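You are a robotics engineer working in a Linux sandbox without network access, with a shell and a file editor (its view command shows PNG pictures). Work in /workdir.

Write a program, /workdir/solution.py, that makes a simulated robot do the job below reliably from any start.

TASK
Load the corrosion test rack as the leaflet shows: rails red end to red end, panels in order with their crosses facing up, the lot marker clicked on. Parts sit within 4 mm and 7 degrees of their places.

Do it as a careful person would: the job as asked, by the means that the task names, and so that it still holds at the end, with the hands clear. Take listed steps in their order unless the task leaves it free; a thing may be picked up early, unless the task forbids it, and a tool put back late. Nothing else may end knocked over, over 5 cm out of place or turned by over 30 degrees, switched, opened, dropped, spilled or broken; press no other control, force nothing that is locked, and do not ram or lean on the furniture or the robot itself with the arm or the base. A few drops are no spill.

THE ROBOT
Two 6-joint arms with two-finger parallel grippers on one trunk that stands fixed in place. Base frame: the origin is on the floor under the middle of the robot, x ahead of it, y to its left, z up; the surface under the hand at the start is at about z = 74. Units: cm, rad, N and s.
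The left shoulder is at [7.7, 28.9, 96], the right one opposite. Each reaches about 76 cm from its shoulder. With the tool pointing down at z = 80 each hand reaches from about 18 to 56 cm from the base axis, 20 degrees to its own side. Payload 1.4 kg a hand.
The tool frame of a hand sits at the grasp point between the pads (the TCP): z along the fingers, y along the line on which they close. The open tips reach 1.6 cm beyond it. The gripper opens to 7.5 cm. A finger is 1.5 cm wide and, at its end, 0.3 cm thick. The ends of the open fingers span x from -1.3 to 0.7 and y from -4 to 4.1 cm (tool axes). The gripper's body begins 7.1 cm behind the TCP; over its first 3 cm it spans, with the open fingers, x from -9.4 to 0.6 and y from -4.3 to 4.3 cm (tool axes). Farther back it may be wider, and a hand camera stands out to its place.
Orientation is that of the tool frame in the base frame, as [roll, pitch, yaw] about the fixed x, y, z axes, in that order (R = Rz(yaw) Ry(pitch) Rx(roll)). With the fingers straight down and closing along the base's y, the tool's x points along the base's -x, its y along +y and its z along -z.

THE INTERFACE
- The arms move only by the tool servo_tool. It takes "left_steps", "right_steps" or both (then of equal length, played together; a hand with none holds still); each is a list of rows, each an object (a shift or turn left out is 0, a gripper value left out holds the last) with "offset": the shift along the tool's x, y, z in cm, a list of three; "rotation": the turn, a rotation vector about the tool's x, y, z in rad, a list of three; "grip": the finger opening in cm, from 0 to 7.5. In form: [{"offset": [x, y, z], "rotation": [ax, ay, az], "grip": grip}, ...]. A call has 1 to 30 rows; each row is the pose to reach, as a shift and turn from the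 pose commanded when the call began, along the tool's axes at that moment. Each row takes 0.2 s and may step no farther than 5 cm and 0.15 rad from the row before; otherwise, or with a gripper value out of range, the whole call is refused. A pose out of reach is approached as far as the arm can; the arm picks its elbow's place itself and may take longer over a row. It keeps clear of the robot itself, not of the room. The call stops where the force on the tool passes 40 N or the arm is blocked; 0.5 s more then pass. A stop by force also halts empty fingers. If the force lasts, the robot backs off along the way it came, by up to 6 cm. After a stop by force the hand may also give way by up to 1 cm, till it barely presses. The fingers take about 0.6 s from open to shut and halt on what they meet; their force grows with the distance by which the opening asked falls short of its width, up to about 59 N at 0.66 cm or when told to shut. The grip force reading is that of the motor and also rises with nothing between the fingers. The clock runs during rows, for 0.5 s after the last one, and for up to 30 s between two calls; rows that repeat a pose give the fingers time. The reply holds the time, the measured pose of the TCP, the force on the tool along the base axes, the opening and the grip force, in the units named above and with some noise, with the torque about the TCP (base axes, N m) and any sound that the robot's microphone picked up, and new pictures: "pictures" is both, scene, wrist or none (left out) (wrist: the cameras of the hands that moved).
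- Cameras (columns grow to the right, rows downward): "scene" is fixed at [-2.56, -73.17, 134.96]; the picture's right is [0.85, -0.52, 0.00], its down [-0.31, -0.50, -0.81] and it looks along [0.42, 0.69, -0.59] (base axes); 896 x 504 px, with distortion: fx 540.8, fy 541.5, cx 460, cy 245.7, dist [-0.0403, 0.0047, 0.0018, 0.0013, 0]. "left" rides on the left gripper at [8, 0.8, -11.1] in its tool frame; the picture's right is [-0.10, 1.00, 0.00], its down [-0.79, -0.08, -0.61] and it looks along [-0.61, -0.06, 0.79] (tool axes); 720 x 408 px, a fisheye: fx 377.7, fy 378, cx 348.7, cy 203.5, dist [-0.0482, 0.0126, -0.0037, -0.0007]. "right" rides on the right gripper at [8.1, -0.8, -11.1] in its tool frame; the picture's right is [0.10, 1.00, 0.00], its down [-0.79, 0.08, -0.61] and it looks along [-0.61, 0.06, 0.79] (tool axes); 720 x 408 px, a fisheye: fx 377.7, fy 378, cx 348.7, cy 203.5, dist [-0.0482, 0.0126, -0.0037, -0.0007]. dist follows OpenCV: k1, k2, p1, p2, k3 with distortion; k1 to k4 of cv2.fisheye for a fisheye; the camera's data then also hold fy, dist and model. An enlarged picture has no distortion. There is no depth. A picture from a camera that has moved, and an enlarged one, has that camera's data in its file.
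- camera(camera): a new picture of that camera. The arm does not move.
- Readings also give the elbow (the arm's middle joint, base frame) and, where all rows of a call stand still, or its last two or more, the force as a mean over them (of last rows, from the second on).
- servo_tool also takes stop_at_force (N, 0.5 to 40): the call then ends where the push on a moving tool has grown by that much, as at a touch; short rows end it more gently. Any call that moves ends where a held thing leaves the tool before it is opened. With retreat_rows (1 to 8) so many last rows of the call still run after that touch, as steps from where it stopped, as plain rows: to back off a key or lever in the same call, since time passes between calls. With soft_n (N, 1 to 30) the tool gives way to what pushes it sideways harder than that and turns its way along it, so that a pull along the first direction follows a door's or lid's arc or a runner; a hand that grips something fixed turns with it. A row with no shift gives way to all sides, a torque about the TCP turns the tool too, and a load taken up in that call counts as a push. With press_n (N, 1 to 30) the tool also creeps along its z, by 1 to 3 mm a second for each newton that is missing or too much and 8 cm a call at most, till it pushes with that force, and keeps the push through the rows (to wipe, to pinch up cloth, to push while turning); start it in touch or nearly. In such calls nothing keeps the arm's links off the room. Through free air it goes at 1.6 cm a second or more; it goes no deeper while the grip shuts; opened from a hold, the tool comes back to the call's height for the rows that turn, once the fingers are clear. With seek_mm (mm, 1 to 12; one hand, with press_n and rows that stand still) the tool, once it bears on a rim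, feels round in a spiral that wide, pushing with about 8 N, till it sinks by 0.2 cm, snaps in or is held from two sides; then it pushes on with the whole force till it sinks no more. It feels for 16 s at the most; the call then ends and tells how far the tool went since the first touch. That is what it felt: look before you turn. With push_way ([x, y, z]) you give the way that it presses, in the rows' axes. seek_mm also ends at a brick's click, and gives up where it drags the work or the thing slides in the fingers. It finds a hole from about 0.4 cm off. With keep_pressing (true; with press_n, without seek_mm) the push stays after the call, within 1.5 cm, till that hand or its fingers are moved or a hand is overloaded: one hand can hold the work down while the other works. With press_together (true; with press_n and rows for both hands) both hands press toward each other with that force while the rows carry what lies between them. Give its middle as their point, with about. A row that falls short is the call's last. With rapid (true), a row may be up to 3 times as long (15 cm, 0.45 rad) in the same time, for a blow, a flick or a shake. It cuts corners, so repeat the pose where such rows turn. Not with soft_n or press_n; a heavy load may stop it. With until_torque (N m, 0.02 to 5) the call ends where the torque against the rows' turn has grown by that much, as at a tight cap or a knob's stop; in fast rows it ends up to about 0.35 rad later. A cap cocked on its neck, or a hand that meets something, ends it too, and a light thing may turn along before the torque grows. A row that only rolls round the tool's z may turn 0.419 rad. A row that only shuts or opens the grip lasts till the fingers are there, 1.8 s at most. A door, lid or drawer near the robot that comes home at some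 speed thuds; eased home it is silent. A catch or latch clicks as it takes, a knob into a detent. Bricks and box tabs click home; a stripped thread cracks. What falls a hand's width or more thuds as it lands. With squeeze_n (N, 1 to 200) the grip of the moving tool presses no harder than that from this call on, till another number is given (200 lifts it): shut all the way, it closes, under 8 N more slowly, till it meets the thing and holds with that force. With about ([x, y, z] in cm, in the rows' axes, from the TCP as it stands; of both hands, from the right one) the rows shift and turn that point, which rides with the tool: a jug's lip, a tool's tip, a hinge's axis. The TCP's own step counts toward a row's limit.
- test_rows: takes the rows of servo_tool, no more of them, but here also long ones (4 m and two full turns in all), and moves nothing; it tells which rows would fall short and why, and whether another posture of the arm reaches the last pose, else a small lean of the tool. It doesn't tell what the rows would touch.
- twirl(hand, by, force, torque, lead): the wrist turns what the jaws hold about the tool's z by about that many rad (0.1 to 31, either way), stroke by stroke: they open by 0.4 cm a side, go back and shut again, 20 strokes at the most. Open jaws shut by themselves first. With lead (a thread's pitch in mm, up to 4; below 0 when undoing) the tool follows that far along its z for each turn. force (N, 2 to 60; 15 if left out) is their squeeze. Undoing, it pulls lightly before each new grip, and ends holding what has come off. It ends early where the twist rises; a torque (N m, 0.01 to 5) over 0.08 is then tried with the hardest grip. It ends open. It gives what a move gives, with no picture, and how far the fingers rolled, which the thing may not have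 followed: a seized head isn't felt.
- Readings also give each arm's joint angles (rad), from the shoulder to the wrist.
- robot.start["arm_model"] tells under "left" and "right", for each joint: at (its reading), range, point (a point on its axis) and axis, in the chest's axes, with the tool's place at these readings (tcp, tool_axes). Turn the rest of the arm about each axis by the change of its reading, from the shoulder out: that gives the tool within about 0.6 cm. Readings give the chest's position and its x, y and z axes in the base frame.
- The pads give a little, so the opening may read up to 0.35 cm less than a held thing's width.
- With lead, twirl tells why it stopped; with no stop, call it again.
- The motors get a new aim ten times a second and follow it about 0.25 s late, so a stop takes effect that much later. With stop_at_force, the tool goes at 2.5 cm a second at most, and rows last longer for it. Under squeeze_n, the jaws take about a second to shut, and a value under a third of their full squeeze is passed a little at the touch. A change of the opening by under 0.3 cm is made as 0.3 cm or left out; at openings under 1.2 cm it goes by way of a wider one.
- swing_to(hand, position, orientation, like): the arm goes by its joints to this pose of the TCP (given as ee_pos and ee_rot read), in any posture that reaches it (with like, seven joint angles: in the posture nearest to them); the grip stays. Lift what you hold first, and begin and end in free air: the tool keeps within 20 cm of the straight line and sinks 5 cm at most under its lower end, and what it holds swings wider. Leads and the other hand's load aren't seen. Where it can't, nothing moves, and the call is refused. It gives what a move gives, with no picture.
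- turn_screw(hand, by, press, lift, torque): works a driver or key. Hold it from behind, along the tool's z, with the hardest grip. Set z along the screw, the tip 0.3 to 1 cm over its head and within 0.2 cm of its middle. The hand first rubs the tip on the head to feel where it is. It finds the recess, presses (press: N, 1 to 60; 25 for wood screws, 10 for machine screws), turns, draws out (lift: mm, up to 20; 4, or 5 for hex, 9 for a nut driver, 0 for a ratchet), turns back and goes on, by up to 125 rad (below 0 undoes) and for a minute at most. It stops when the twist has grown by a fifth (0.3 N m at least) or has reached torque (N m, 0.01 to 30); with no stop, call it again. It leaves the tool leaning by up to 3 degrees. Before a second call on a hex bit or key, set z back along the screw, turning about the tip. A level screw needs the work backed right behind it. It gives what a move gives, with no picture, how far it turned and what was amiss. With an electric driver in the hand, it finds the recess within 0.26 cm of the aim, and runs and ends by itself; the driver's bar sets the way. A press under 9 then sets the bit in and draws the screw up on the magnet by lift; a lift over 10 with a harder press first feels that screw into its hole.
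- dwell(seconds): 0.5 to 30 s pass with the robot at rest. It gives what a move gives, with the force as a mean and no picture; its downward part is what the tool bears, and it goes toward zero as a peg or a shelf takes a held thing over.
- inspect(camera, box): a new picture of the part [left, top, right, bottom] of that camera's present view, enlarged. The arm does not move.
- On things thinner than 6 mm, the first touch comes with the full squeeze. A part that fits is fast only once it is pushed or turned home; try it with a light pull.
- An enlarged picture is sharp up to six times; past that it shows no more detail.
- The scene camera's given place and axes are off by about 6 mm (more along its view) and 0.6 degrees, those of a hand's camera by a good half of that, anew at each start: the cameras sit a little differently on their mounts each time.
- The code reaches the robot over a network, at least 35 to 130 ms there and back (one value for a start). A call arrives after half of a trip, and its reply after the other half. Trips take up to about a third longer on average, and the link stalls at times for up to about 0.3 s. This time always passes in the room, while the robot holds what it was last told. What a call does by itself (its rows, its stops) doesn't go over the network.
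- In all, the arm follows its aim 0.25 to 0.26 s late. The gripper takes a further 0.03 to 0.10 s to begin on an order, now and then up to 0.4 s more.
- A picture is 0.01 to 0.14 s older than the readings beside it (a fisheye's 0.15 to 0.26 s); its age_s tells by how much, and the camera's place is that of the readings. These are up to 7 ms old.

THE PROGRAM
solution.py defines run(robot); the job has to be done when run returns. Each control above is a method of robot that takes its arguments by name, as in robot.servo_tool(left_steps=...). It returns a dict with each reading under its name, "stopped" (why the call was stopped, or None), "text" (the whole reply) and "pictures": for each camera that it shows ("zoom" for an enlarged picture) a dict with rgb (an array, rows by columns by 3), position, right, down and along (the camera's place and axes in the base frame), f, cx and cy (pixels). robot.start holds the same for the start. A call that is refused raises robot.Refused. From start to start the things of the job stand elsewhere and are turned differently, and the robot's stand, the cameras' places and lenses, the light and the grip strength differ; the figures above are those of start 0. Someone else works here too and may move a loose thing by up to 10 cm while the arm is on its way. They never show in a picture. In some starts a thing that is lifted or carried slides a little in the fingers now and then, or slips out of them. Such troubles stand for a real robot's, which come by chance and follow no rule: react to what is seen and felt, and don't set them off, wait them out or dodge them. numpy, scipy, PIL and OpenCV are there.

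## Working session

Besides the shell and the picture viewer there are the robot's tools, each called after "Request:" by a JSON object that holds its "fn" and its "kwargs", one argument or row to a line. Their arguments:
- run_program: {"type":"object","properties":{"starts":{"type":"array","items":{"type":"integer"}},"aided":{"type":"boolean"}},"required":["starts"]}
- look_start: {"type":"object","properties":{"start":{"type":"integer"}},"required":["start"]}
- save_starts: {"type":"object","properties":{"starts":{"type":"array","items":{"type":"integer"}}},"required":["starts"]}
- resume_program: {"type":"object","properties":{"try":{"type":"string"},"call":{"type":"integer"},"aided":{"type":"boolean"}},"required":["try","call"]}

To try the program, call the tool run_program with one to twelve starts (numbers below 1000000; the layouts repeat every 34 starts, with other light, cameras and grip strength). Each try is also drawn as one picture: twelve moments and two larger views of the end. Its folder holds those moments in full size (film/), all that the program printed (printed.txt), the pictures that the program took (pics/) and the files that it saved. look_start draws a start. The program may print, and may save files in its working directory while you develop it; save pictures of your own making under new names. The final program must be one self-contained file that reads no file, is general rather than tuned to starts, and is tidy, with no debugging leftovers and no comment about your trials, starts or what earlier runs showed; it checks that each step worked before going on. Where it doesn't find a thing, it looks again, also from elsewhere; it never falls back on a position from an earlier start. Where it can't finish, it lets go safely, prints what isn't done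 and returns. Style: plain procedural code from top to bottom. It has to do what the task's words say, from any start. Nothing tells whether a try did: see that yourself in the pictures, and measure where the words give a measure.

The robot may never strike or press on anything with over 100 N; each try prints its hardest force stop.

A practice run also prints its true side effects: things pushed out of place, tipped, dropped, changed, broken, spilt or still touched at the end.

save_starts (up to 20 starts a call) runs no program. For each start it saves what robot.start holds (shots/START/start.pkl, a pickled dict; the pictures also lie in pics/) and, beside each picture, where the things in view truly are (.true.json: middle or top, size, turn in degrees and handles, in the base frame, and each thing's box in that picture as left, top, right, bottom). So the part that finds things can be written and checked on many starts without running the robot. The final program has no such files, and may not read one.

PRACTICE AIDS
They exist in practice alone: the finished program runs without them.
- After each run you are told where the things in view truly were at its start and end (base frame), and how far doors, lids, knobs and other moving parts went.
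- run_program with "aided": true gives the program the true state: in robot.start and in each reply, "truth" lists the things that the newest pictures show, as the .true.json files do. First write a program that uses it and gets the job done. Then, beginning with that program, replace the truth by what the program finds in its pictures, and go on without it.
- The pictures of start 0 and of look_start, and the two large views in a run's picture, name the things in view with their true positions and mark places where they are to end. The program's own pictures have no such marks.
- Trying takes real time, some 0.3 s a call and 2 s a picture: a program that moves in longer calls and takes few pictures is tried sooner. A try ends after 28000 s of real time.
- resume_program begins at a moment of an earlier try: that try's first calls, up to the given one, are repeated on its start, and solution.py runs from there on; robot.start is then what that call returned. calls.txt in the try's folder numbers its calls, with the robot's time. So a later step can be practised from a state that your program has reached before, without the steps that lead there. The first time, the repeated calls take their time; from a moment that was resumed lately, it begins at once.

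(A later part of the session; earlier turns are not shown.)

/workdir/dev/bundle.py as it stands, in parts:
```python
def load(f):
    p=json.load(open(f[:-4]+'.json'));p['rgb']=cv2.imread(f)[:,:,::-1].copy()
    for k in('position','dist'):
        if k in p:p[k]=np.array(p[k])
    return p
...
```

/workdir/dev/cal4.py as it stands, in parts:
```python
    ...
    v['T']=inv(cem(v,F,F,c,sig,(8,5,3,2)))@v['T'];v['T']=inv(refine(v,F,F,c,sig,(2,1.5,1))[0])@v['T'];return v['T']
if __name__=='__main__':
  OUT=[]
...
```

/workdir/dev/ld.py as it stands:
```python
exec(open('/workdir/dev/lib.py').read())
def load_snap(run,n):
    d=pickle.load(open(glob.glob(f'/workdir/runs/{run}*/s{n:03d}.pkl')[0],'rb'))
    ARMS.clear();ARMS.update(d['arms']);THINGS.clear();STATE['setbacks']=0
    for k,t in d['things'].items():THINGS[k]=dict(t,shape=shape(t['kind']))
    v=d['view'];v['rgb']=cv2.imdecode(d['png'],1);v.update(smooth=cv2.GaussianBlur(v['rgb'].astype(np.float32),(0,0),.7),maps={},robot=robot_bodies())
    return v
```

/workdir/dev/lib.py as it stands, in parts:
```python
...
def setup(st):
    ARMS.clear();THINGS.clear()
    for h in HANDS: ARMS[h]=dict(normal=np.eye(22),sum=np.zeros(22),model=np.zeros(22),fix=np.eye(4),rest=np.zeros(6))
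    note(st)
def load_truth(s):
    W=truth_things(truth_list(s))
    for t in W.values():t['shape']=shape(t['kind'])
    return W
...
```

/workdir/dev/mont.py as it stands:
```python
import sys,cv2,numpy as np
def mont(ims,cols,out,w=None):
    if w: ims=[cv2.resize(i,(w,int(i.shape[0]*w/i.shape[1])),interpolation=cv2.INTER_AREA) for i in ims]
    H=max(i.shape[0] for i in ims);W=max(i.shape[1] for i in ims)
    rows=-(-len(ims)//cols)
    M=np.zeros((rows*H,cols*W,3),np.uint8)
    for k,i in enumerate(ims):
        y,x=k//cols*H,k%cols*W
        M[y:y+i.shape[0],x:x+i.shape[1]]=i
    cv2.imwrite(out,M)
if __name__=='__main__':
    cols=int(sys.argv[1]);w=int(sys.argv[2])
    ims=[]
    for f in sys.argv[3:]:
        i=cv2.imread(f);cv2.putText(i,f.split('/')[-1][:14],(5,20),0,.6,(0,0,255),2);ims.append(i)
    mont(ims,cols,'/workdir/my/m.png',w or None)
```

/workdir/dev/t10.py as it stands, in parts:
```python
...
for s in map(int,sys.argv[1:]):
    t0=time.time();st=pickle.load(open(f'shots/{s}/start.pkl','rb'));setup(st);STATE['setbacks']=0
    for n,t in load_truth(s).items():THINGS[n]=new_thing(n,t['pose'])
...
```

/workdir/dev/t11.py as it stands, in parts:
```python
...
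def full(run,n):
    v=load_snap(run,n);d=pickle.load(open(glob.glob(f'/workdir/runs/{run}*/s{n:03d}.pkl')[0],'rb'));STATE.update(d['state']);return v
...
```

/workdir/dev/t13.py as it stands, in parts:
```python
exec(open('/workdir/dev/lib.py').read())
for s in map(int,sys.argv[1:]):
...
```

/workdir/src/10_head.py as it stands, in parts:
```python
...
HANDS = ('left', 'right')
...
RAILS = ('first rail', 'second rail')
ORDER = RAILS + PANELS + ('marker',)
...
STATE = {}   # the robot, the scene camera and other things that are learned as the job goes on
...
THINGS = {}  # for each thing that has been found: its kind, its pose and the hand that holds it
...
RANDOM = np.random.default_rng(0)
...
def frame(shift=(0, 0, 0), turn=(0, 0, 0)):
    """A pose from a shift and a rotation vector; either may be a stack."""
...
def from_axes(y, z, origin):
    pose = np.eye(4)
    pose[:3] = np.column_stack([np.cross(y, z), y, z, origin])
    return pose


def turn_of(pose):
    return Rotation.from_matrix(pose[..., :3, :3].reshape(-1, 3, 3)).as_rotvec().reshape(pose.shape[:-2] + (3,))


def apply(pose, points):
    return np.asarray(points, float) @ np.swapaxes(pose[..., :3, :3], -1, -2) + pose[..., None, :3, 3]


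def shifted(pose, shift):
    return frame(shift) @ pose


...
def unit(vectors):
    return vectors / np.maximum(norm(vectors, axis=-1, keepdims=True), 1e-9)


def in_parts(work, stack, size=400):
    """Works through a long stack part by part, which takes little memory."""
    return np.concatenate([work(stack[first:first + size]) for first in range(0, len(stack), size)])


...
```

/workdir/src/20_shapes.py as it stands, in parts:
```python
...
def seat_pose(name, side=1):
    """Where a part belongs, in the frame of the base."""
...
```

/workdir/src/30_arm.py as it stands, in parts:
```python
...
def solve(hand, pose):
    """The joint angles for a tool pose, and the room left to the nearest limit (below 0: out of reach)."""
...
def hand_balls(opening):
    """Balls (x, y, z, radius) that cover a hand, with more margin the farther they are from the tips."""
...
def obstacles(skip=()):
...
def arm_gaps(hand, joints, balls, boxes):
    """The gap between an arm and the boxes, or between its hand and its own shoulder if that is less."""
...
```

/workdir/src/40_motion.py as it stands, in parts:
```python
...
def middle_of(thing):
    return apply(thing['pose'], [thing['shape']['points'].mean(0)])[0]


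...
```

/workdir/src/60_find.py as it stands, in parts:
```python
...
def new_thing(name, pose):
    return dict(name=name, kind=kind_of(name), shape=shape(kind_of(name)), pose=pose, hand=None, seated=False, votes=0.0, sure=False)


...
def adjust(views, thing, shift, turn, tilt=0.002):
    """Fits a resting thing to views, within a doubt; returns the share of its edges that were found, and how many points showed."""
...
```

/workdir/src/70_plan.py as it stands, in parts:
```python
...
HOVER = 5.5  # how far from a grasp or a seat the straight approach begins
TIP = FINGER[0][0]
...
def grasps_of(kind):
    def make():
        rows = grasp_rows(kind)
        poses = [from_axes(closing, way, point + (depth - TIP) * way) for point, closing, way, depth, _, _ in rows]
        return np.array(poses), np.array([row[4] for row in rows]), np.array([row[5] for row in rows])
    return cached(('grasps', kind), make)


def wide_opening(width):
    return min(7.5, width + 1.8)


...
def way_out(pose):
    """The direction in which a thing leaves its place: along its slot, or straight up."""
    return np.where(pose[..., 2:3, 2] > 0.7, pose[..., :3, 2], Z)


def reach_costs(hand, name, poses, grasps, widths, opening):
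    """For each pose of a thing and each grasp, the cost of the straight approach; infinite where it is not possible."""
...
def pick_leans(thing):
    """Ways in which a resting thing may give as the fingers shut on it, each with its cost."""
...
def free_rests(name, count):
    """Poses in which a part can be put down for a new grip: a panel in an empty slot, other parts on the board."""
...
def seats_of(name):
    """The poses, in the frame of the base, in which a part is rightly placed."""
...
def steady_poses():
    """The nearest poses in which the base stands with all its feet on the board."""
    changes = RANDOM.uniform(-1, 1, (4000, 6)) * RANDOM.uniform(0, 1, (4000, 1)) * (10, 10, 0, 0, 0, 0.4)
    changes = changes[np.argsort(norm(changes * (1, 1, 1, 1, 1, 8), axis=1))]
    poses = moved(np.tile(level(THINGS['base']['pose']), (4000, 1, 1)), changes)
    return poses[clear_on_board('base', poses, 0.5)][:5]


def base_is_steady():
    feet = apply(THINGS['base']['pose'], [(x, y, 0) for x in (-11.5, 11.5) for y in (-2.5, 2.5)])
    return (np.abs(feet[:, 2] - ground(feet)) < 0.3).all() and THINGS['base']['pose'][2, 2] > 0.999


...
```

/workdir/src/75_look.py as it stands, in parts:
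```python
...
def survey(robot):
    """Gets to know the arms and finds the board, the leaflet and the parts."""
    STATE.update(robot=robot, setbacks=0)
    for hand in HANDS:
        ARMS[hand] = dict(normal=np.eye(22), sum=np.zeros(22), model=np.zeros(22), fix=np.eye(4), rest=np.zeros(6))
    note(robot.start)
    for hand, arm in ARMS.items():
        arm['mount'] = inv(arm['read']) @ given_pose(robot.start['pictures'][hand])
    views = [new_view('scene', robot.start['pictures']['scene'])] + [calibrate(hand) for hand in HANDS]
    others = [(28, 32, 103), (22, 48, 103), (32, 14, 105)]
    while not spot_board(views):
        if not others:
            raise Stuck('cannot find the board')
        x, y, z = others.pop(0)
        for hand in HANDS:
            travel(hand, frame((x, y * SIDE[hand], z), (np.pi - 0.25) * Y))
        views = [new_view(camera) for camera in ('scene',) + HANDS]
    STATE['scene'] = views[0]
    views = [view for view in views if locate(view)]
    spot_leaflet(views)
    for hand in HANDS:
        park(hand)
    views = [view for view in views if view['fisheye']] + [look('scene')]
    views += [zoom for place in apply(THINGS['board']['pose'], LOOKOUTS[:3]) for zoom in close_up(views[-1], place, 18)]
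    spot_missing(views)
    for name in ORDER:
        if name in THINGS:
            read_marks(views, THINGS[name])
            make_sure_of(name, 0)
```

View /workdir/my/m.png

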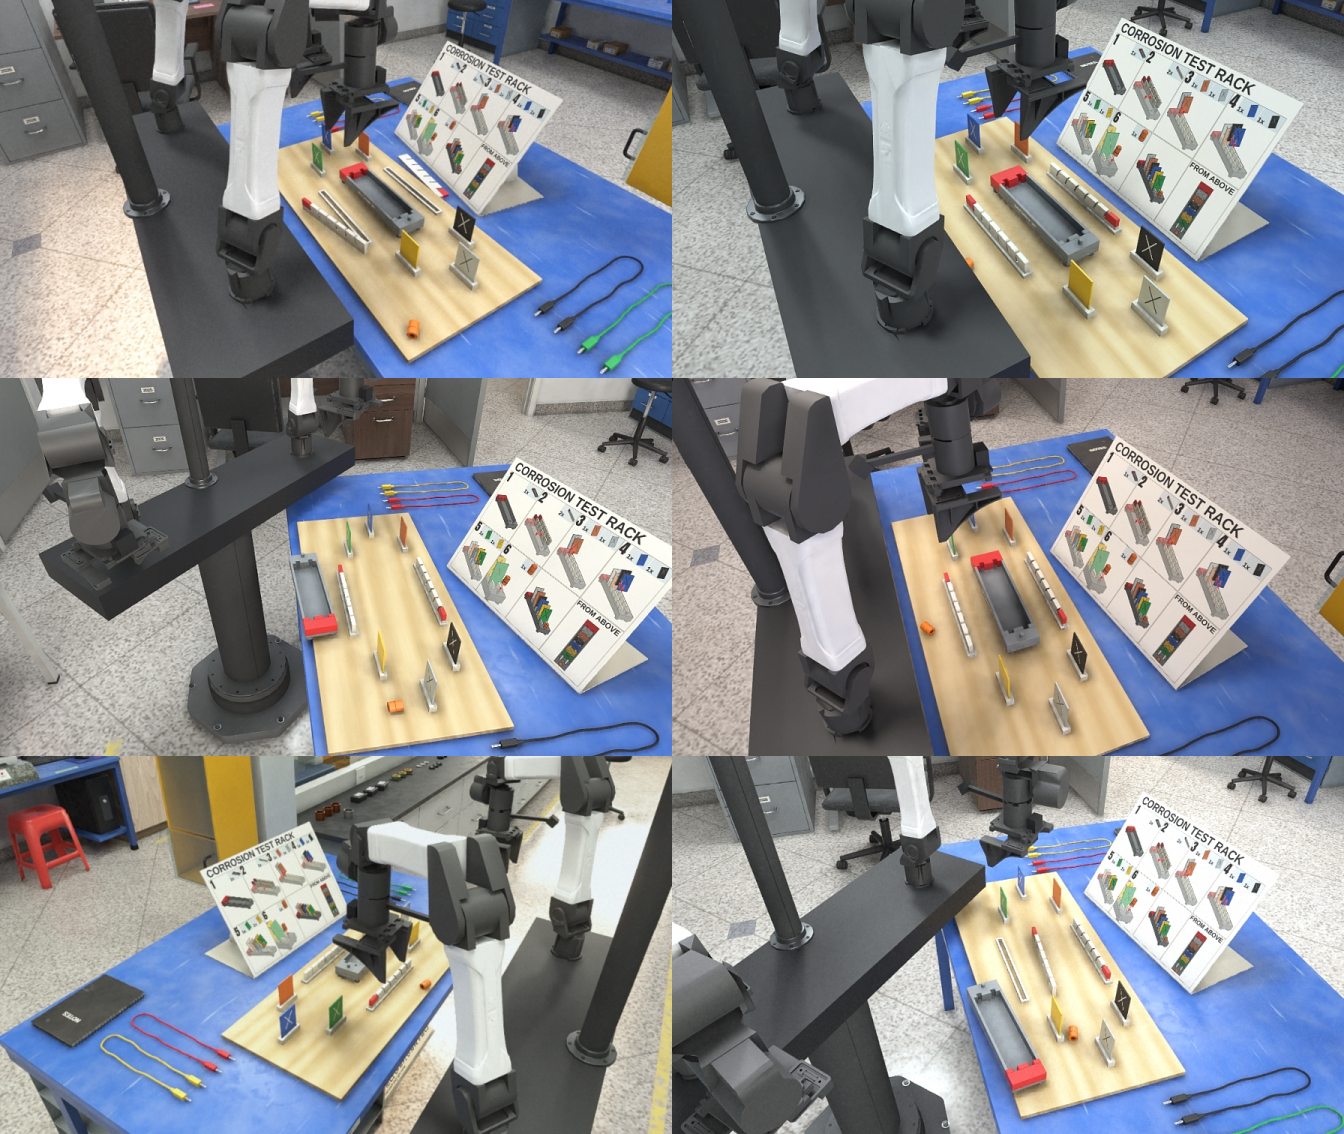

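```bash
cd /workdir && cat > dev/t14.py <<'E'
exec(open('/workdir/dev/lib.py').read())
def prep(s,name):
    st=pickle.load(open(f'shots/{s}/start.pkl','rb'));setup(st);STATE['setbacks']=0
    for n,t in load_truth(s).items():THINGS[n]=new_thing(n,t['pose'])
    if not base_is_steady():THINGS['base']['pose']=steady_poses()[0]
    for n in ORDER[:ORDER.index(name)]:
        THINGS[n].update(pose=THINGS['base']['pose']@seats_of(n)[0],seated=True)
def ev(hand,name,tools,opening,way=Z):
    path=shifted(tools[:,None],way*np.array([[0],[2.5],[HOVER]]))
    j,room=solve(hand,path);room=room.min(-1);gaps=np.full(len(room),-9.)
    ok=room>-0.05
    if ok.any():gaps[ok]=in_parts(lambda p:arm_gaps(hand,p,hand_balls(opening),obstacles([name])).min(-1),j[ok])
    return room,gaps
def sample_tools(point,N,depth,closing=None,maxtilt=1.5):
    w=unit(RANDOM.normal(size=(N*3,3)));w=w[w[:,2]<-np.cos(maxtilt)][:N]
    y=unit(np.cross(w,Z)*RANDOM.choice([-1,1],(len(w),1))+0.5*np.cross(w,RANDOM.normal(size=(len(w),3))))
    T=frame(point+(depth-TIP)*w);T[:,:3,:3]=np.stack([np.cross(y,w),y,w],-1);return T
if __name__=='__main__':
  for s in map(int,sys.argv[1:]):
    prep(s,'marker');m=THINGS['marker']['pose'];print('==',s,m[:3,3],'axis',m[:3,2])
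    for hand in HANDS:
        T=sample_tools(m[:3,3],30000,.35);room,gaps=ev(hand,'marker',T,3.2)
        ok=(room>.035)&(gaps>.02);print(hand,ok.sum(),'room>0',(room>.035).sum(),'best gap',gaps[room>.035].max() if (room>.035).any() else None,'best room',room.max())
        if ok.any():
            yaw=np.degrees(np.arcsin(np.abs(T[ok,:3,1]@m[:3,2])));roll=np.degrees(np.arcsin(np.abs(T[ok,2,1])));tilt=np.degrees(np.arccos(-T[ok,2,2]))
            print(np.histogram2d(roll,yaw,[[0,3,8,15,30],[0,5,15,25,40,50,65,75,85,90]])[0].astype(int));print('tilt',np.percentile(tilt,[0,50,100]))
E
python3 dev/t14.py 12 26 24 31 6 18
```

```text
== 12 [ 19.1 -18.5  76.1] axis [-0.09  1.    0.  ]
left 83 room>0 8253 best gap 0.43035411834716797 best room 1.3034560107541293
[[ 0  0  0  0  0  6  9  8  3]
 [ 0  0  0  0  0 11 13 16  5]
 [ 0  0  0  0  0  5  5  2  0]
 [ 0  0  0  0  0  0  0  0  0]]
tilt [ 2.38 18.86 32.48]
right 142 room>0 13989 best gap 0.46534252166748047 best room 0.7060686323897813
[[ 0  0  0  0  2 14  6 17  4]
 [ 0  0  0  0  9 25 12 25  1]
 [ 0  0  0  0  1 10 11  5  0]
 [ 0  0  0  0  0  0  0  0  0]]
tilt [ 3.11 16.18 35.78]
== 26 [ 20.4 -10.7  76.1] axis [-0.97  0.24  0.  ]
left 222 room>0 9731 best gap 0.44735240936279297 best room 1.1669900237317212
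[[ 5 19 11 12  7 13  6  0  0]
 [ 8 19 13 19  9 11  7  0  0]
 [ 6  8  9 20  6  8  3  1  0]
 [ 0  0  0  0  0  2  0  0  0]]
tilt [ 1.07 13.84 48.74]
right 286 room>0 12531 best gap 0.44884777069091797 best room 0.8177039485720148
[[ 6  7 13 21  8  8  4  3  0]
 [15 17 22 29 14 14  8  1  0]
 [ 7 18 14 19 15 14  6  2  0]
 [ 0  0  0  0  0  0  1  0  0]]
tilt [ 1.63 16.2  45.42]
== 24 [ 72.3 -24.3  76.1] axis [-0.99  0.1   0.  ]
left 0 room>0 0 best gap None best room -0.8767473075663063
right 71 room>0 3155 best gap 0.30250072479248047 best room 0.8797027292888274
[[ 5  5  3  7  1  0  0  0  0]
 [ 6  6  9 11  5  0  0  0  0]
 [ 1  6  2  3  1  0  0  0  0]
 [ 0  0  0  0  0  0  0  0  0]]
tilt [42.44 47.85 53.26]
== 31 [ 20.  -30.   76.1] axis [0.03 1.   0.  ]
left 3 room>0 4821 best gap 0.06318187713623047 best room 1.064469017709794
[[0 0 0 0 0 0 0 0 0]
 [0 0 0 0 2 0 0 0 0]
 [0 0 1 0 0 0 0 0 0]
 [0 0 0 0 0 0 0 0 0]]
tilt [31.78 32.7  47.15]
right 279 room>0 14764 best gap 0.3446683883666992 best room 0.6553912197601697
[[ 0  0  0 11 13 24 10 21  4]
 [ 0  0  0 19 26 47 26 28  2]
 [ 0  0  2  7 13 13 10  3  0]
 [ 0  0  0  0  0  0  0  0  0]]
tilt [ 6.79 23.49 40.05]
== 6 [ 26.  -22.9  74.9] axis [ 0.52 -0.86  0.  ]
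left 235 room>0 6367 best gap 0.382149875164032 best room 1.1670486034557737
[[ 0  6 10 15 10 11  3  2  0]
 [ 1 15 16 32 17 18 10  8  0]
 [ 1  7  7 16  9  7  4 10  0]
 [ 0  0  0  0  0  0  0  0  0]]
tilt [ 9.45 33.59 49.12]
right 852 room>0 13238 best gap 0.4713882803916931 best room 0.783783459107321
[[15 34 46 66 33 27 15  3  2]
 [22 47 70 96 48 48 13 12  0]
 [16 41 44 75 33 19 13  9  0]
 [ 0  1  1  3  0  0  0  0  0]]
tilt [ 0.58 16.25 49.29]
== 18 [54.6 12.9 76.1] axis [-0.52 -0.86  0.  ]
left 363 room>0 7944 best gap 0.46232128143310547 best room 1.291565305116182
[[ 0 19 20 37 12  1  1  0  0]
 [ 8 29 30 47 25  6 20  0  0]
 [14 24 14 18  8  9 13  3  0]
 [ 1  0  0  2  0  2  0  0  0]]
tilt [ 2.78 20.12 49.22]
right 0 room>0 3690 best gap -0.5594789981842041 best room 0.959821034778042
```

```bash
cd /workdir && cat > dev/t15.py <<'E'
__name__='x';exec(open('/workdir/dev/t14.py').read())
def why(name,skip=()):
    t=THINGS[name];G,W,C=grasps_of(t['kind']);L,_=pick_leans(t)
    for hand in HANDS:
        rows=[]
        for k,(g,w) in enumerate(zip(G,W)):
            for l in L:
                T=(t['pose']@l@g)
                if T[2,2]<0:
                    room,gap=ev(hand,name,T[None],wide_opening(w),way_out(t['pose']));rows.append((min(room[0]*5,gap[0]),k,w,room[0],gap[0],g[:3,3],g[:3,2],np.degrees(turn_of(l))))
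        rows.sort(key=lambda r:-r[0]);print(hand)
        for r in rows[:4]:print('  ',*[round(float(x),2) if np.isscalar(x) else x for x in r[1:]])
def whyplace(name):
    t=THINGS[name];G,W,C=grasps_of(t['kind'])
    for hand in HANDS:
        a=reach_costs(hand,name,t['pose'][None],G,W,wide_opening)[0];b=reach_costs(hand,name,THINGS['base']['pose']@seats_of(name),G,W,release_opening).min(0)
        r=reach_costs(hand,name,free_rests(name,60),G,W,wide_opening)
        print(name,hand,'pick',np.isfinite(a).sum(),'place',np.isfinite(b).sum(),'rests',np.isfinite(r).sum(1), 'pick&rest',np.isfinite(a+r).sum())
        for k in np.nonzero(np.isfinite(a))[0][:8]:print('    pick',W[k],G[k][:3,3],G[k][:3,2],G[k][:3,1])
        for k in np.nonzero(np.isfinite(b))[0][:8]:print('    place',W[k],G[k][:3,3],G[k][:3,2],G[k][:3,1])
prep(0,'second rail');THINGS['second rail']['seated']=False
print({n:THINGS[n]['pose'][:3,3] for n in RAILS});print(THINGS['leaflet']['pose'])
why('second rail')
for s,n in((30,'copper'),(24,'copper'),(24,'black')):
    prep(s,n);print('==',s,n,THINGS[n]['pose'][:3,3],THINGS[n]['pose'][:3,0],'seat',(THINGS['base']['pose']@seat_pose(n))[:3,3],(THINGS['base']['pose']@seat_pose(n))[:3,0]);whyplace(n);why(n)
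E
python3 dev/t15.py
```

```text
{'first rail': array([ 43.3 , -13.  ,  76.75]), 'second rail': array([57.11, -8.39, 74.4 ])}
[[ 0.99  0.16  0.   62.57]
 [-0.16  0.99  0.   -7.39]
 [ 0.    0.    1.   74.  ]
 [ 0.    0.    0.    1.  ]]
left
   177.0 3.0 -0.05 -0.16 [9.08 1.28 1.5 ] [-0.34 -0.94 -0.  ] [-11.46   0.     0.  ]
   20.0 3.0 -1.43 -9.0 [-8.3   1.28  1.5 ] [-0.34 -0.94 -0.  ] [0. 0. 0.]
   20.0 3.0 -1.22 -9.0 [-8.3   1.28  1.5 ] [-0.34 -0.94 -0.  ] [-5.73  0.    0.  ]
   20.0 3.0 -1.65 -9.0 [-8.3   1.28  1.5 ] [-0.34 -0.94 -0.  ] [5.73 0.   0.  ]
right
   154.0 3.0 0.01 -0.06 [5.25 1.28 1.5 ] [ 0.34 -0.94  0.  ] [-5.73  0.    0.  ]
   129.0 3.0 0.13 -0.07 [2.35 1.28 1.5 ] [ 0.34 -0.94  0.  ] [-11.46   0.     0.  ]
   155.0 3.0 -0.02 -0.07 [5.25 1.28 1.5 ] [ 0.34 -0.94  0.  ] [-11.46   0.     0.  ]
   154.0 3.0 -0.03 0.05 [5.25 1.28 1.5 ] [ 0.34 -0.94  0.  ] [0. 0. 0.]
== 30 copper [58.9  9.9 75.2] [ 1.   -0.03  0.  ] seat [ 52.54 -21.7   78.14] [-0.03  0.94  0.34]
copper left pick 3 place 0 rests [0 0 0 0 1 1 1 1 1 1] pick&rest 0
    pick 0.3 [ 0.   -0.69  6.76] [-0.   -0.87 -0.5 ] [-1. -0. -0.]
    pick 5.0 [-0.35  0.    7.01] [ 0.5   0.   -0.87] [0. 1. 0.]
    pick 5.0 [-1.37  0.    8.03] [ 0.64  0.   -0.77] [0. 1. 0.]
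copper right pick 0 place 23 rests [22 22 22 22 23 23 22 22 18 18] pick&rest 0
    place 0.3 [ 0.   -0.69  6.76] [-0.   -0.87 -0.5 ] [1. 0. 0.]
    place 0.3 [ 0.  -0.8  6.9] [-0.   -0.71 -0.71] [1. 0. 0.]
    place 0.3 [ 0.   -0.95  7.01] [-0.   -0.5  -0.87] [1. 0. 0.]
    place 0.3 [ 0.   -1.12  7.09] [-0.   -0.26 -0.97] [1. 0. 0.]
    place 0.3 [0.   0.61 6.76] [-0.   -0.87 -0.5 ] [1. 0. 0.]
    place 0.3 [0.  0.5 6.9] [-0.   -0.71 -0.71] [1. 0. 0.]
    place 0.3 [0.   0.35 7.01] [-0.   -0.5  -0.87] [1. 0. 0.]
    place 0.3 [0.   0.18 7.09] [-0.   -0.26 -0.97] [1. 0. 0.]
left
   104.0 5.0 0.74 1.73 [-1.37  0.    8.03] [ 0.64  0.   -0.77] [0. 0. 0.]
   84.0 5.0 0.28 2.79 [-0.35  0.    7.01] [ 0.5   0.   -0.87] [0. 0. 0.]
   1.0 0.3 0.04 1.13 [ 0.   -0.69  6.76] [-0.   -0.87 -0.5 ] [0. 0. 0.]
   25.0 0.3 0.02 1.14 [0.   0.61 6.76] [-0.   -0.87 -0.5 ] [0. 0. 0.]
right
   102.0 5.0 0.06 -0.4 [-1.5   0.    7.45] [ 0.82  0.   -0.57] [0. 0. 0.]
   100.0 5.0 0.48 -0.95 [-1.53  0.    6.96] [ 0.94  0.   -0.34] [0. 0. 0.]
   88.0 5.0 0.17 -1.36 [-0.61  0.    6.76] [ 0.87  0.   -0.5 ] [0. 0. 0.]
   91.0 0.3 -0.03 -2.02 [ 0.   -2.01  2.35] [ 0.    0.87 -0.5 ] [0. 0. 0.]
== 24 copper [48.3 18.8 75.2] [0.71 0.71 0.  ] seat [ 45.74 -11.25  78.14] [-0.66  0.66  0.34]
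copper left pick 22 place 3 rests [3 3 3 3 5 5 6 6 7 7] pick&rest 3
    pick 0.3 [ 0.   -0.69  6.76] [-0.   -0.87 -0.5 ] [1. 0. 0.]
    pick 0.3 [ 0.  -0.8  6.9] [-0.   -0.71 -0.71] [1. 0. 0.]
    pick 0.3 [ 0.   -0.95  7.01] [-0.   -0.5  -0.87] [1. 0. 0.]
    pick 0.3 [ 0.   -1.12  7.09] [-0.   -0.26 -0.97] [1. 0. 0.]
    pick 0.3 [ 0.   -1.3   7.11] [ 0.  0. -1.] [1. 0. 0.]
    pick 0.3 [0.   0.61 6.76] [-0.   -0.87 -0.5 ] [1. 0. 0.]
    pick 0.3 [0.  0.5 6.9] [-0.   -0.71 -0.71] [1. 0. 0.]
    pick 0.3 [0.   0.35 7.01] [-0.   -0.5  -0.87] [1. 0. 0.]
    place 5.0 [0.61 0.   6.76] [-0.87 -0.   -0.5 ] [-0. -1. -0.]
    place 5.0 [1.53 0.   6.96] [-0.94 -0.   -0.34] [-0. -1. -0.]
    place 5.0 [1.5  0.   7.45] [-0.82 -0.   -0.57] [-0. -1. -0.]
copper right pick 1 place 26 rests [25 25 27 27 28 28 29 29 32 32] pick&rest 5
    pick 5.0 [-1.37  0.    8.03] [ 0.64  0.   -0.77] [0. 1. 0.]
    place 0.3 [ 0.   -0.69  6.76] [-0.   -0.87 -0.5 ] [1. 0. 0.]
    place 0.3 [ 0.  -0.8  6.9] [-0.   -0.71 -0.71] [1. 0. 0.]
    place 0.3 [ 0.   -0.95  7.01] [-0.   -0.5  -0.87] [1. 0. 0.]
    place 0.3 [ 0.   -1.12  7.09] [-0.   -0.26 -0.97] [1. 0. 0.]
    place 0.3 [0.   0.61 6.76] [-0.   -0.87 -0.5 ] [1. 0. 0.]
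    place 0.3 [0.  0.5 6.9] [-0.   -0.71 -0.71] [1. 0. 0.]
    place 0.3 [0.   0.35 7.01] [-0.   -0.5  -0.87] [1. 0. 0.]
    place 0.3 [0.   0.18 7.09] [-0.   -0.26 -0.97] [1. 0. 0.]
left
   2.0 0.3 0.97 4.0 [ 0.  -0.8  6.9] [-0.   -0.71 -0.71] [0. 0. 0.]
   4.0 0.3 1.01 4.0 [ 0.   -0.95  7.01] [-0.   -0.5  -0.87] [0. 0. 0.]
   26.0 0.3 0.93 4.0 [0.  0.5 6.9] [-0.   -0.71 -0.71] [0. 0. 0.]
   28.0 0.3 1.02 4.0 [0.   0.35 7.01] [-0.   -0.5  -0.87] [0. 0. 0.]
right
   104.0 5.0 0.05 1.69 [-1.37  0.    8.03] [ 0.64  0.   -0.77] [0. 0. 0.]
   102.0 5.0 0.66 -0.49 [-1.5   0.    7.45] [ 0.82  0.   -0.57] [0. 0. 0.]
   86.0 5.0 0.2 -0.73 [-0.5  0.   6.9] [ 0.71  0.   -0.71] [0. 0. 0.]
   100.0 5.0 0.91 -1.04 [-1.53  0.    6.96] [ 0.94  0.   -0.34] [0. 0. 0.]
== 24 black [75.  -8.2 75.2] [-0.71 -0.71  0.  ] seat [43.89 -9.41 78.14] [-0.66  0.67  0.34]
black left pick 0 place 3 rests [3 3 5 5 6 6 6 6] pick&rest 0
    place 5.0 [0.61 0.   6.76] [-0.87 -0.   -0.5 ] [-0. -1. -0.]
    place 5.0 [1.53 0.   6.96] [-0.94 -0.   -0.34] [-0. -1. -0.]
    place 5.0 [1.5  0.   7.45] [-0.82 -0.   -0.57] [-0. -1. -0.]
black right pick 0 place 27 rests [26 26 28 28 29 29 32 32] pick&rest 0
    place 0.3 [ 0.   -0.69  6.76] [-0.   -0.87 -0.5 ] [1. 0. 0.]
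    place 0.3 [ 0.  -0.8  6.9] [-0.   -0.71 -0.71] [1. 0. 0.]
    place 0.3 [ 0.   -0.95  7.01] [-0.   -0.5  -0.87] [1. 0. 0.]
    place 0.3 [ 0.   -1.12  7.09] [-0.   -0.26 -0.97] [1. 0. 0.]
    place 0.3 [0.   0.61 6.76] [-0.   -0.87 -0.5 ] [1. 0. 0.]
    place 0.3 [0.  0.5 6.9] [-0.   -0.71 -0.71] [1. 0. 0.]
    place 0.3 [0.   0.35 7.01] [-0.   -0.5  -0.87] [1. 0. 0.]
    place 0.3 [0.   0.18 7.09] [-0.   -0.26 -0.97] [1. 0. 0.]
left
   10.0 0.3 -1.53 -9.0 [ 0.   -1.48  7.09] [ 0.    0.26 -0.97] [0. 0. 0.]
   12.0 0.3 -0.95 -9.0 [ 0.   -1.66  7.01] [ 0.    0.5  -0.87] [0. 0. 0.]
   13.0 0.3 -1.74 -9.0 [ 0.   -1.66  7.01] [ 0.    0.5  -0.87] [0. 0. 0.]
   14.0 0.3 -0.83 -9.0 [ 0.  -1.8  6.9] [ 0.    0.71 -0.71] [0. 0. 0.]
right
   125.0 5.0 0.13 -0.97 [1.53 0.   6.96] [-0.94 -0.   -0.34] [0. 0. 0.]
   10.0 0.3 -1.55 -9.0 [ 0.   -1.48  7.09] [ 0.    0.26 -0.97] [0. 0. 0.]
   12.0 0.3 -1.33 -9.0 [ 0.   -1.66  7.01] [ 0.    0.5  -0.87] [0. 0. 0.]
   13.0 0.3 -1.63 -9.0 [ 0.   -1.66  7.01] [ 0.    0.5  -0.87] [0. 0. 0.]
```

```bash
cd /workdir && cat > dev/t16.py <<'E'
__name__='x';exec(open('/workdir/dev/t14.py').read())
import itertools
def scan(name):
  P=THINGS[name]['pose'];side=1 if P[2,1]>0 else -1
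  for hand in HANDS:
    combos=np.array(list(itertools.product(np.arange(-9,9.1,1),range(-50,51,10),(1,-1),(0,.05,.1,.15,.2,-.05,-.1,-.15,-.2))))
    T=[]
    for x,t,sg,l in combos:
        t=np.radians(t);way=-side*np.cos(t)*Y+np.sin(t)*X
        d=0.1-0.0*abs(np.tan(t))
        T.append(P@frame(1.5*Z)@frame(turn=l*X)@from_axes(sg*Z,way,x*X+(d-0.5*abs(np.tan(t))-TIP)*way))
    T=np.array(T)
    for op in (4.8,4.0):
        room,gaps=ev(hand,name,T,op);sc=np.minimum(room*2,gaps);k=np.argsort(-sc)[:6]
        print(hand,op,((room>.035)&(gaps>.02)).sum())
        if sc.max()>-.1:
          for i in k:print('   ',combos[i],round(room[i],2),round(gaps[i],2))
prep(0,'second rail');scan('second rail')
prep(3,'first rail');r=max(RAILS,key=lambda n:THINGS[n]['pose'][0,3])
THINGS[r]['pose']=np.array([[0,0,-1,59.78],[1,0,0,-15.5],[0,-1,0,75.64],[0,0,0,1.]]);scan(r)
THINGS[r]['pose']=frame((58.9,-15.1,76.0),-0.25*Y)@frame(turn=turn_of(THINGS[r]['pose']))@frame(-1.5*Z);print(THINGS[r]['pose']);scan(r)
E
python3 dev/t16.py
```

```text
left 4.8 0
left 4.0 0
right 4.8 18
    [ 6.   40.   -1.   -0.05] 0.12 0.2
    [ 5.   40.   -1.   -0.05] 0.16 0.2
    [ 4. 40. -1.  0.] 0.09 0.2
    [ 7.   40.   -1.   -0.05] 0.08 0.2
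    [ 4.   40.   -1.   -0.05] 0.2 0.15
    [ 5. 40. -1.  0.] 0.05 0.33
right 4.0 50
    [ 2. 40. -1.  0.] 0.16 0.33
    [ 3. 40. -1.  0.] 0.12 0.33
    [ 4.   40.   -1.   -0.05] 0.2 0.22
    [ 5.   40.   -1.   -0.05] 0.16 0.22
    [ 6.   40.   -1.   -0.05] 0.12 0.22
    [ 3.   40.   -1.   -0.05] 0.23 0.22
left 4.8 0
left 4.0 0
    [  9.  -40.   -1.   -0.2] 0.04 -0.06
    [  8.  -40.   -1.   -0.2] -0.0 -0.61
    [  9.  -50.   -1.   -0.2] 0.24 -0.67
    [  8.  -50.   -1.   -0.2] 0.2 -0.7
    [  8.   -50.    -1.    -0.15] 0.1 -0.72
    [  8.  -50.   -1.   -0.1] 0.01 -0.74
right 4.8 0
    [ 9.   40.    1.   -0.15] 0.35 -0.01
    [ -9.   -40.    -1.    -0.15] 0.05 -0.01
    [ 8.   40.    1.   -0.15] 0.37 -0.01
    [ 4.   40.    1.   -0.15] 0.42 -0.01
    [ 5.   40.    1.   -0.15] 0.41 -0.01
    [-8.   40.    1.   -0.15] 0.38 -0.01
right 4.0 0
    [ -9.   -40.    -1.    -0.15] 0.05 -0.03
    [ 9.   40.    1.   -0.15] 0.35 -0.03
    [ 8.   40.    1.   -0.15] 0.37 -0.03
    [-8.   40.    1.   -0.15] 0.38 -0.03
    [ 5.   40.    1.   -0.15] 0.41 -0.03
    [ 4.   40.    1.   -0.15] 0.42 -0.03
[[  0.     0.25  -0.97  60.35]
 [  1.     0.     0.   -15.1 ]
 [  0.    -0.97  -0.25  76.37]
 [  0.     0.     0.     1.  ]]
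left 4.8 1
    [  9. -40.  -1.   0.] 0.1 0.09
    [  9.   -40.    -1.     0.05] -0.0 0.17
    [  9.   -40.    -1.    -0.05] 0.2 -0.03
    [  9.   -30.    -1.    -0.05] -0.01 -0.04
    [  9.  -40.   -1.   -0.1] 0.3 -0.15
    [  8.  -30.   -1.   -0.1] 0.04 -0.16
left 4.0 2
    [  9. -40.  -1.   0.] 0.1 0.19
    [  9.   -40.    -1.    -0.05] 0.2 0.09
    [  9.   -40.    -1.     0.05] -0.0 0.17
    [  9.  -40.   -1.   -0.1] 0.3 -0.02
    [  9.   -30.    -1.    -0.05] -0.01 0.06
    [  9.  -30.   -1.   -0.1] 0.09 -0.03
right 4.8 610
    [ 7.  40.   1.   0.1] 0.31 0.35
    [ 3.  40.   1.   0.1] 0.36 0.35
    [ 8.  40.   1.   0.1] 0.3 0.35
    [ 4.  40.   1.   0.1] 0.35 0.35
    [ 5.  40.   1.   0.1] 0.34 0.35
    [ 6.  40.   1.   0.1] 0.33 0.35
right 4.0 806
    [ 9.  40.   1.   0.1] 0.28 0.33
    [ 4.  40.   1.   0.1] 0.35 0.33
    [ 8.  40.   1.   0.1] 0.3 0.33
    [ 3.  40.   1.   0.1] 0.36 0.33
    [ 6.  40.   1.   0.1] 0.33 0.33
    [ 5.  40.   1.   0.1] 0.34 0.33
```

```bash
cd /workdir && grep -B6 "left the tool" runs/01[568]*/log.txt | grep "STEP\|left the tool\|closing" | cut -c1-170; grep -h SETBACK runs/016*/log.txt | cut -c8- | sed 's/zinc\|copper\|black\|blue\|yellow\|green/P/;s/first\|second//' | sort | uniq -c | sort -rn; sed -n '44,78p' src/60_find.py
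```

```text
runs/016_start26/log.txt- 306.1 closing second rail [ 0.04  0.3   0.1   5.39 -0.19  1.37]
runs/016_start26/log.txt: 310.7   servo right 10 F [ 0.  -0.1 -0.1] op 0.0 lag [ 0.09  0.31 -4.42  0.47 -0.34  0.21] TEXT stopped in row 3 (right hand): the held thing le
runs/018_start26/log.txt- 381.4 closing yellow [-0.06  0.    0.13 -0.09 -0.16  0.02]
runs/018_start26/log.txt: 385.7   servo right 10 F [ 0.3 -0.1 -2.6] op 0.0 lag [ 0.11 -0.07 -1.25 -0.13  0.02  0.02] TEXT stopped in row 8 (right hand): the held thing le
runs/018_start3/log.txt-  57.5 closing first rail [  0.    -0.49   0.1  -10.9   -0.05   2.87]
runs/018_start3/log.txt:  62.0   servo right 10 F [-1.9 -0.3 -1.1] op 0.0 lag [-0.07 -0.02 -0.29 -0.02  0.41  0.03] TEXT stopped in row 11 (right hand): the held thing le
      8 SETBACK the marker did not go in
      8 SETBACK the marker did not click
      6 SETBACK the fingers missed the  rail
      5 SETBACK no clear way for the right hand
      1 SETBACK the marker or the base has shifted
      1 SETBACK the P is not where it was
      1 SETBACK the P does not sit right
      1 SETBACK the  rail lies otherwise than thought
      1 SETBACK the  rail is not where it was
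      1 SETBACK the  rail did not go in
    if 'colours' not in view:
        view['colours'] = in_parts(colour_numbers, view['smooth'], 60)
    return np.isin([row[0] for row in COLOURS], PAINTS.get(paint, []))[view['colours']]


def spots_of(thing):
    """Points on a thing's surface, with their normals and paints."""
    def make():
        found, corners = [], thing['shape']['points']
        for origin in 100 * unit(np.array(block(-1, 1, -1.1, 1.1, -1.2, 1.2) + list(np.eye(3)) + list(-np.eye(3)))):
            rays = unit(RANDOM.uniform(corners.min(0), corners.max(0), (24, 3)) - origin)
            depth, normal, paint, owner = cast(origin, rays, [dict(shape=thing['shape'], pose=np.eye(4))])
            found.append([part[owner == 0] for part in (origin + rays * depth[:, None], normal, paint)])
        return [np.concatenate(parts) for parts in zip(*found)]
    points, normals, paints = cached(('spots', thing['kind']), make)
    return points, normals, np.where(paints == 'coat', thing['name'], paints)


def showing(view, thing, points, normals):
    """The pixels of points on a thing, and which of them can be seen."""
    points, origin = apply(thing['pose'], points), view['pose'][:3, 3]
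    pixels, rays = project(view, points), unit(points - origin)
    facing = (normals @ thing['pose'][:3, :3].T * rays).sum(1) < -0.2
    return pixels, facing & inside(view, pixels) & (cast(origin, rays, scene_of(view, [thing]))[0] > norm(points - origin, axis=1) - 0.1)


def paint_share(views, thing):
    """The share of the thing's visible surface that has its colour, and how many points of it show."""
    points, normals, paints = spots_of(thing)
    right = []
    for view in views:
        pixels, seen = showing(view, thing, points, normals)
        right += [sample(painted(view, paint), pixels[seen & (paints == paint)]) for paint in set(paints)]
    right = np.concatenate(right)
    return right.sum() / max(len(right), 1), len(right)
```

```bash
cd /workdir && cat > dev/t17.py <<'E'
exec(open('/workdir/dev/ld.py').read())
vs=[load_snap('018_start3',n) for n in (12,17,14,15)]
for v in vs:print(v['camera'],v['fisheye'],v['located'])
P=np.array([[0,0,-1,59.78],[1,0,0,-15.5],[0,-1,0,75.64],[0,0,0,1.]])
for views in (vs[2:3],vs[3:],vs[2:],vs[1:3][::-1],vs[:1]+vs[2:3]):
  for rep in range(2):
    t=new_thing('first rail',P);adjust(views,t,.4,.04);e=adjust(views,t,.15,.02);a=middle_of(t)
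    u=dict(t);adjust(views,u,.4,.04,.15);e2=adjust(views,u,.2,.02,.06)
    print(len(views),'flat %.2f'%e[0],a,'tilted %.2f'%e2[0],apply(u['pose'],[(0,0,1.5)])[0],u['pose'][:3,2],u['pose'][:3,0])
E
python3 dev/t17.py
```

```text
right True True
scene False True
scene False True
right True True
1 flat 0.61 [ 58.02 -15.5   75.65] tilted 0.97 [ 58.32 -15.55  75.99] [-0.96 -0.02 -0.27] [-0.02  1.    0.02]
1 flat 0.61 [ 58.02 -15.5   75.65] tilted 0.97 [ 58.32 -15.55  75.99] [-0.96 -0.02 -0.27] [-0.02  1.    0.02]
1 flat 0.72 [ 57.93 -15.48  75.65] tilted 0.81 [ 58.28 -15.53  75.93] [-0.99 -0.01 -0.15] [-0.01  1.    0.01]
1 flat 0.72 [ 57.93 -15.48  75.65] tilted 0.81 [ 58.28 -15.53  75.93] [-0.99 -0.01 -0.15] [-0.01  1.    0.01]
2 flat 0.67 [ 57.93 -15.51  75.66] tilted 0.88 [ 58.29 -15.54  76.08] [-0.97 -0.01 -0.25] [-0.01  1.    0.  ]
2 flat 0.67 [ 57.93 -15.51  75.66] tilted 0.88 [ 58.29 -15.54  76.08] [-0.97 -0.01 -0.25] [-0.01  1.    0.  ]
2 flat 0.62 [ 58.02 -15.5   75.65] tilted 0.97 [ 58.29 -15.55  76.08] [-0.96 -0.02 -0.28] [-0.02  1.    0.02]
2 flat 0.62 [ 58.02 -15.5   75.65] tilted 0.97 [ 58.29 -15.55  76.08] [-0.96 -0.02 -0.28] [-0.02  1.    0.02]
2 flat 0.62 [ 58.   -15.49  75.65] tilted 0.91 [ 58.26 -15.55  76.13] [-0.97 -0.01 -0.24] [-0.01  1.   -0.01]
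2 flat 0.62 [ 58.   -15.49  75.65] tilted 0.91 [ 58.26 -15.55  76.13] [-0.97 -0.01 -0.25] [-0.01  1.   -0.01]
```

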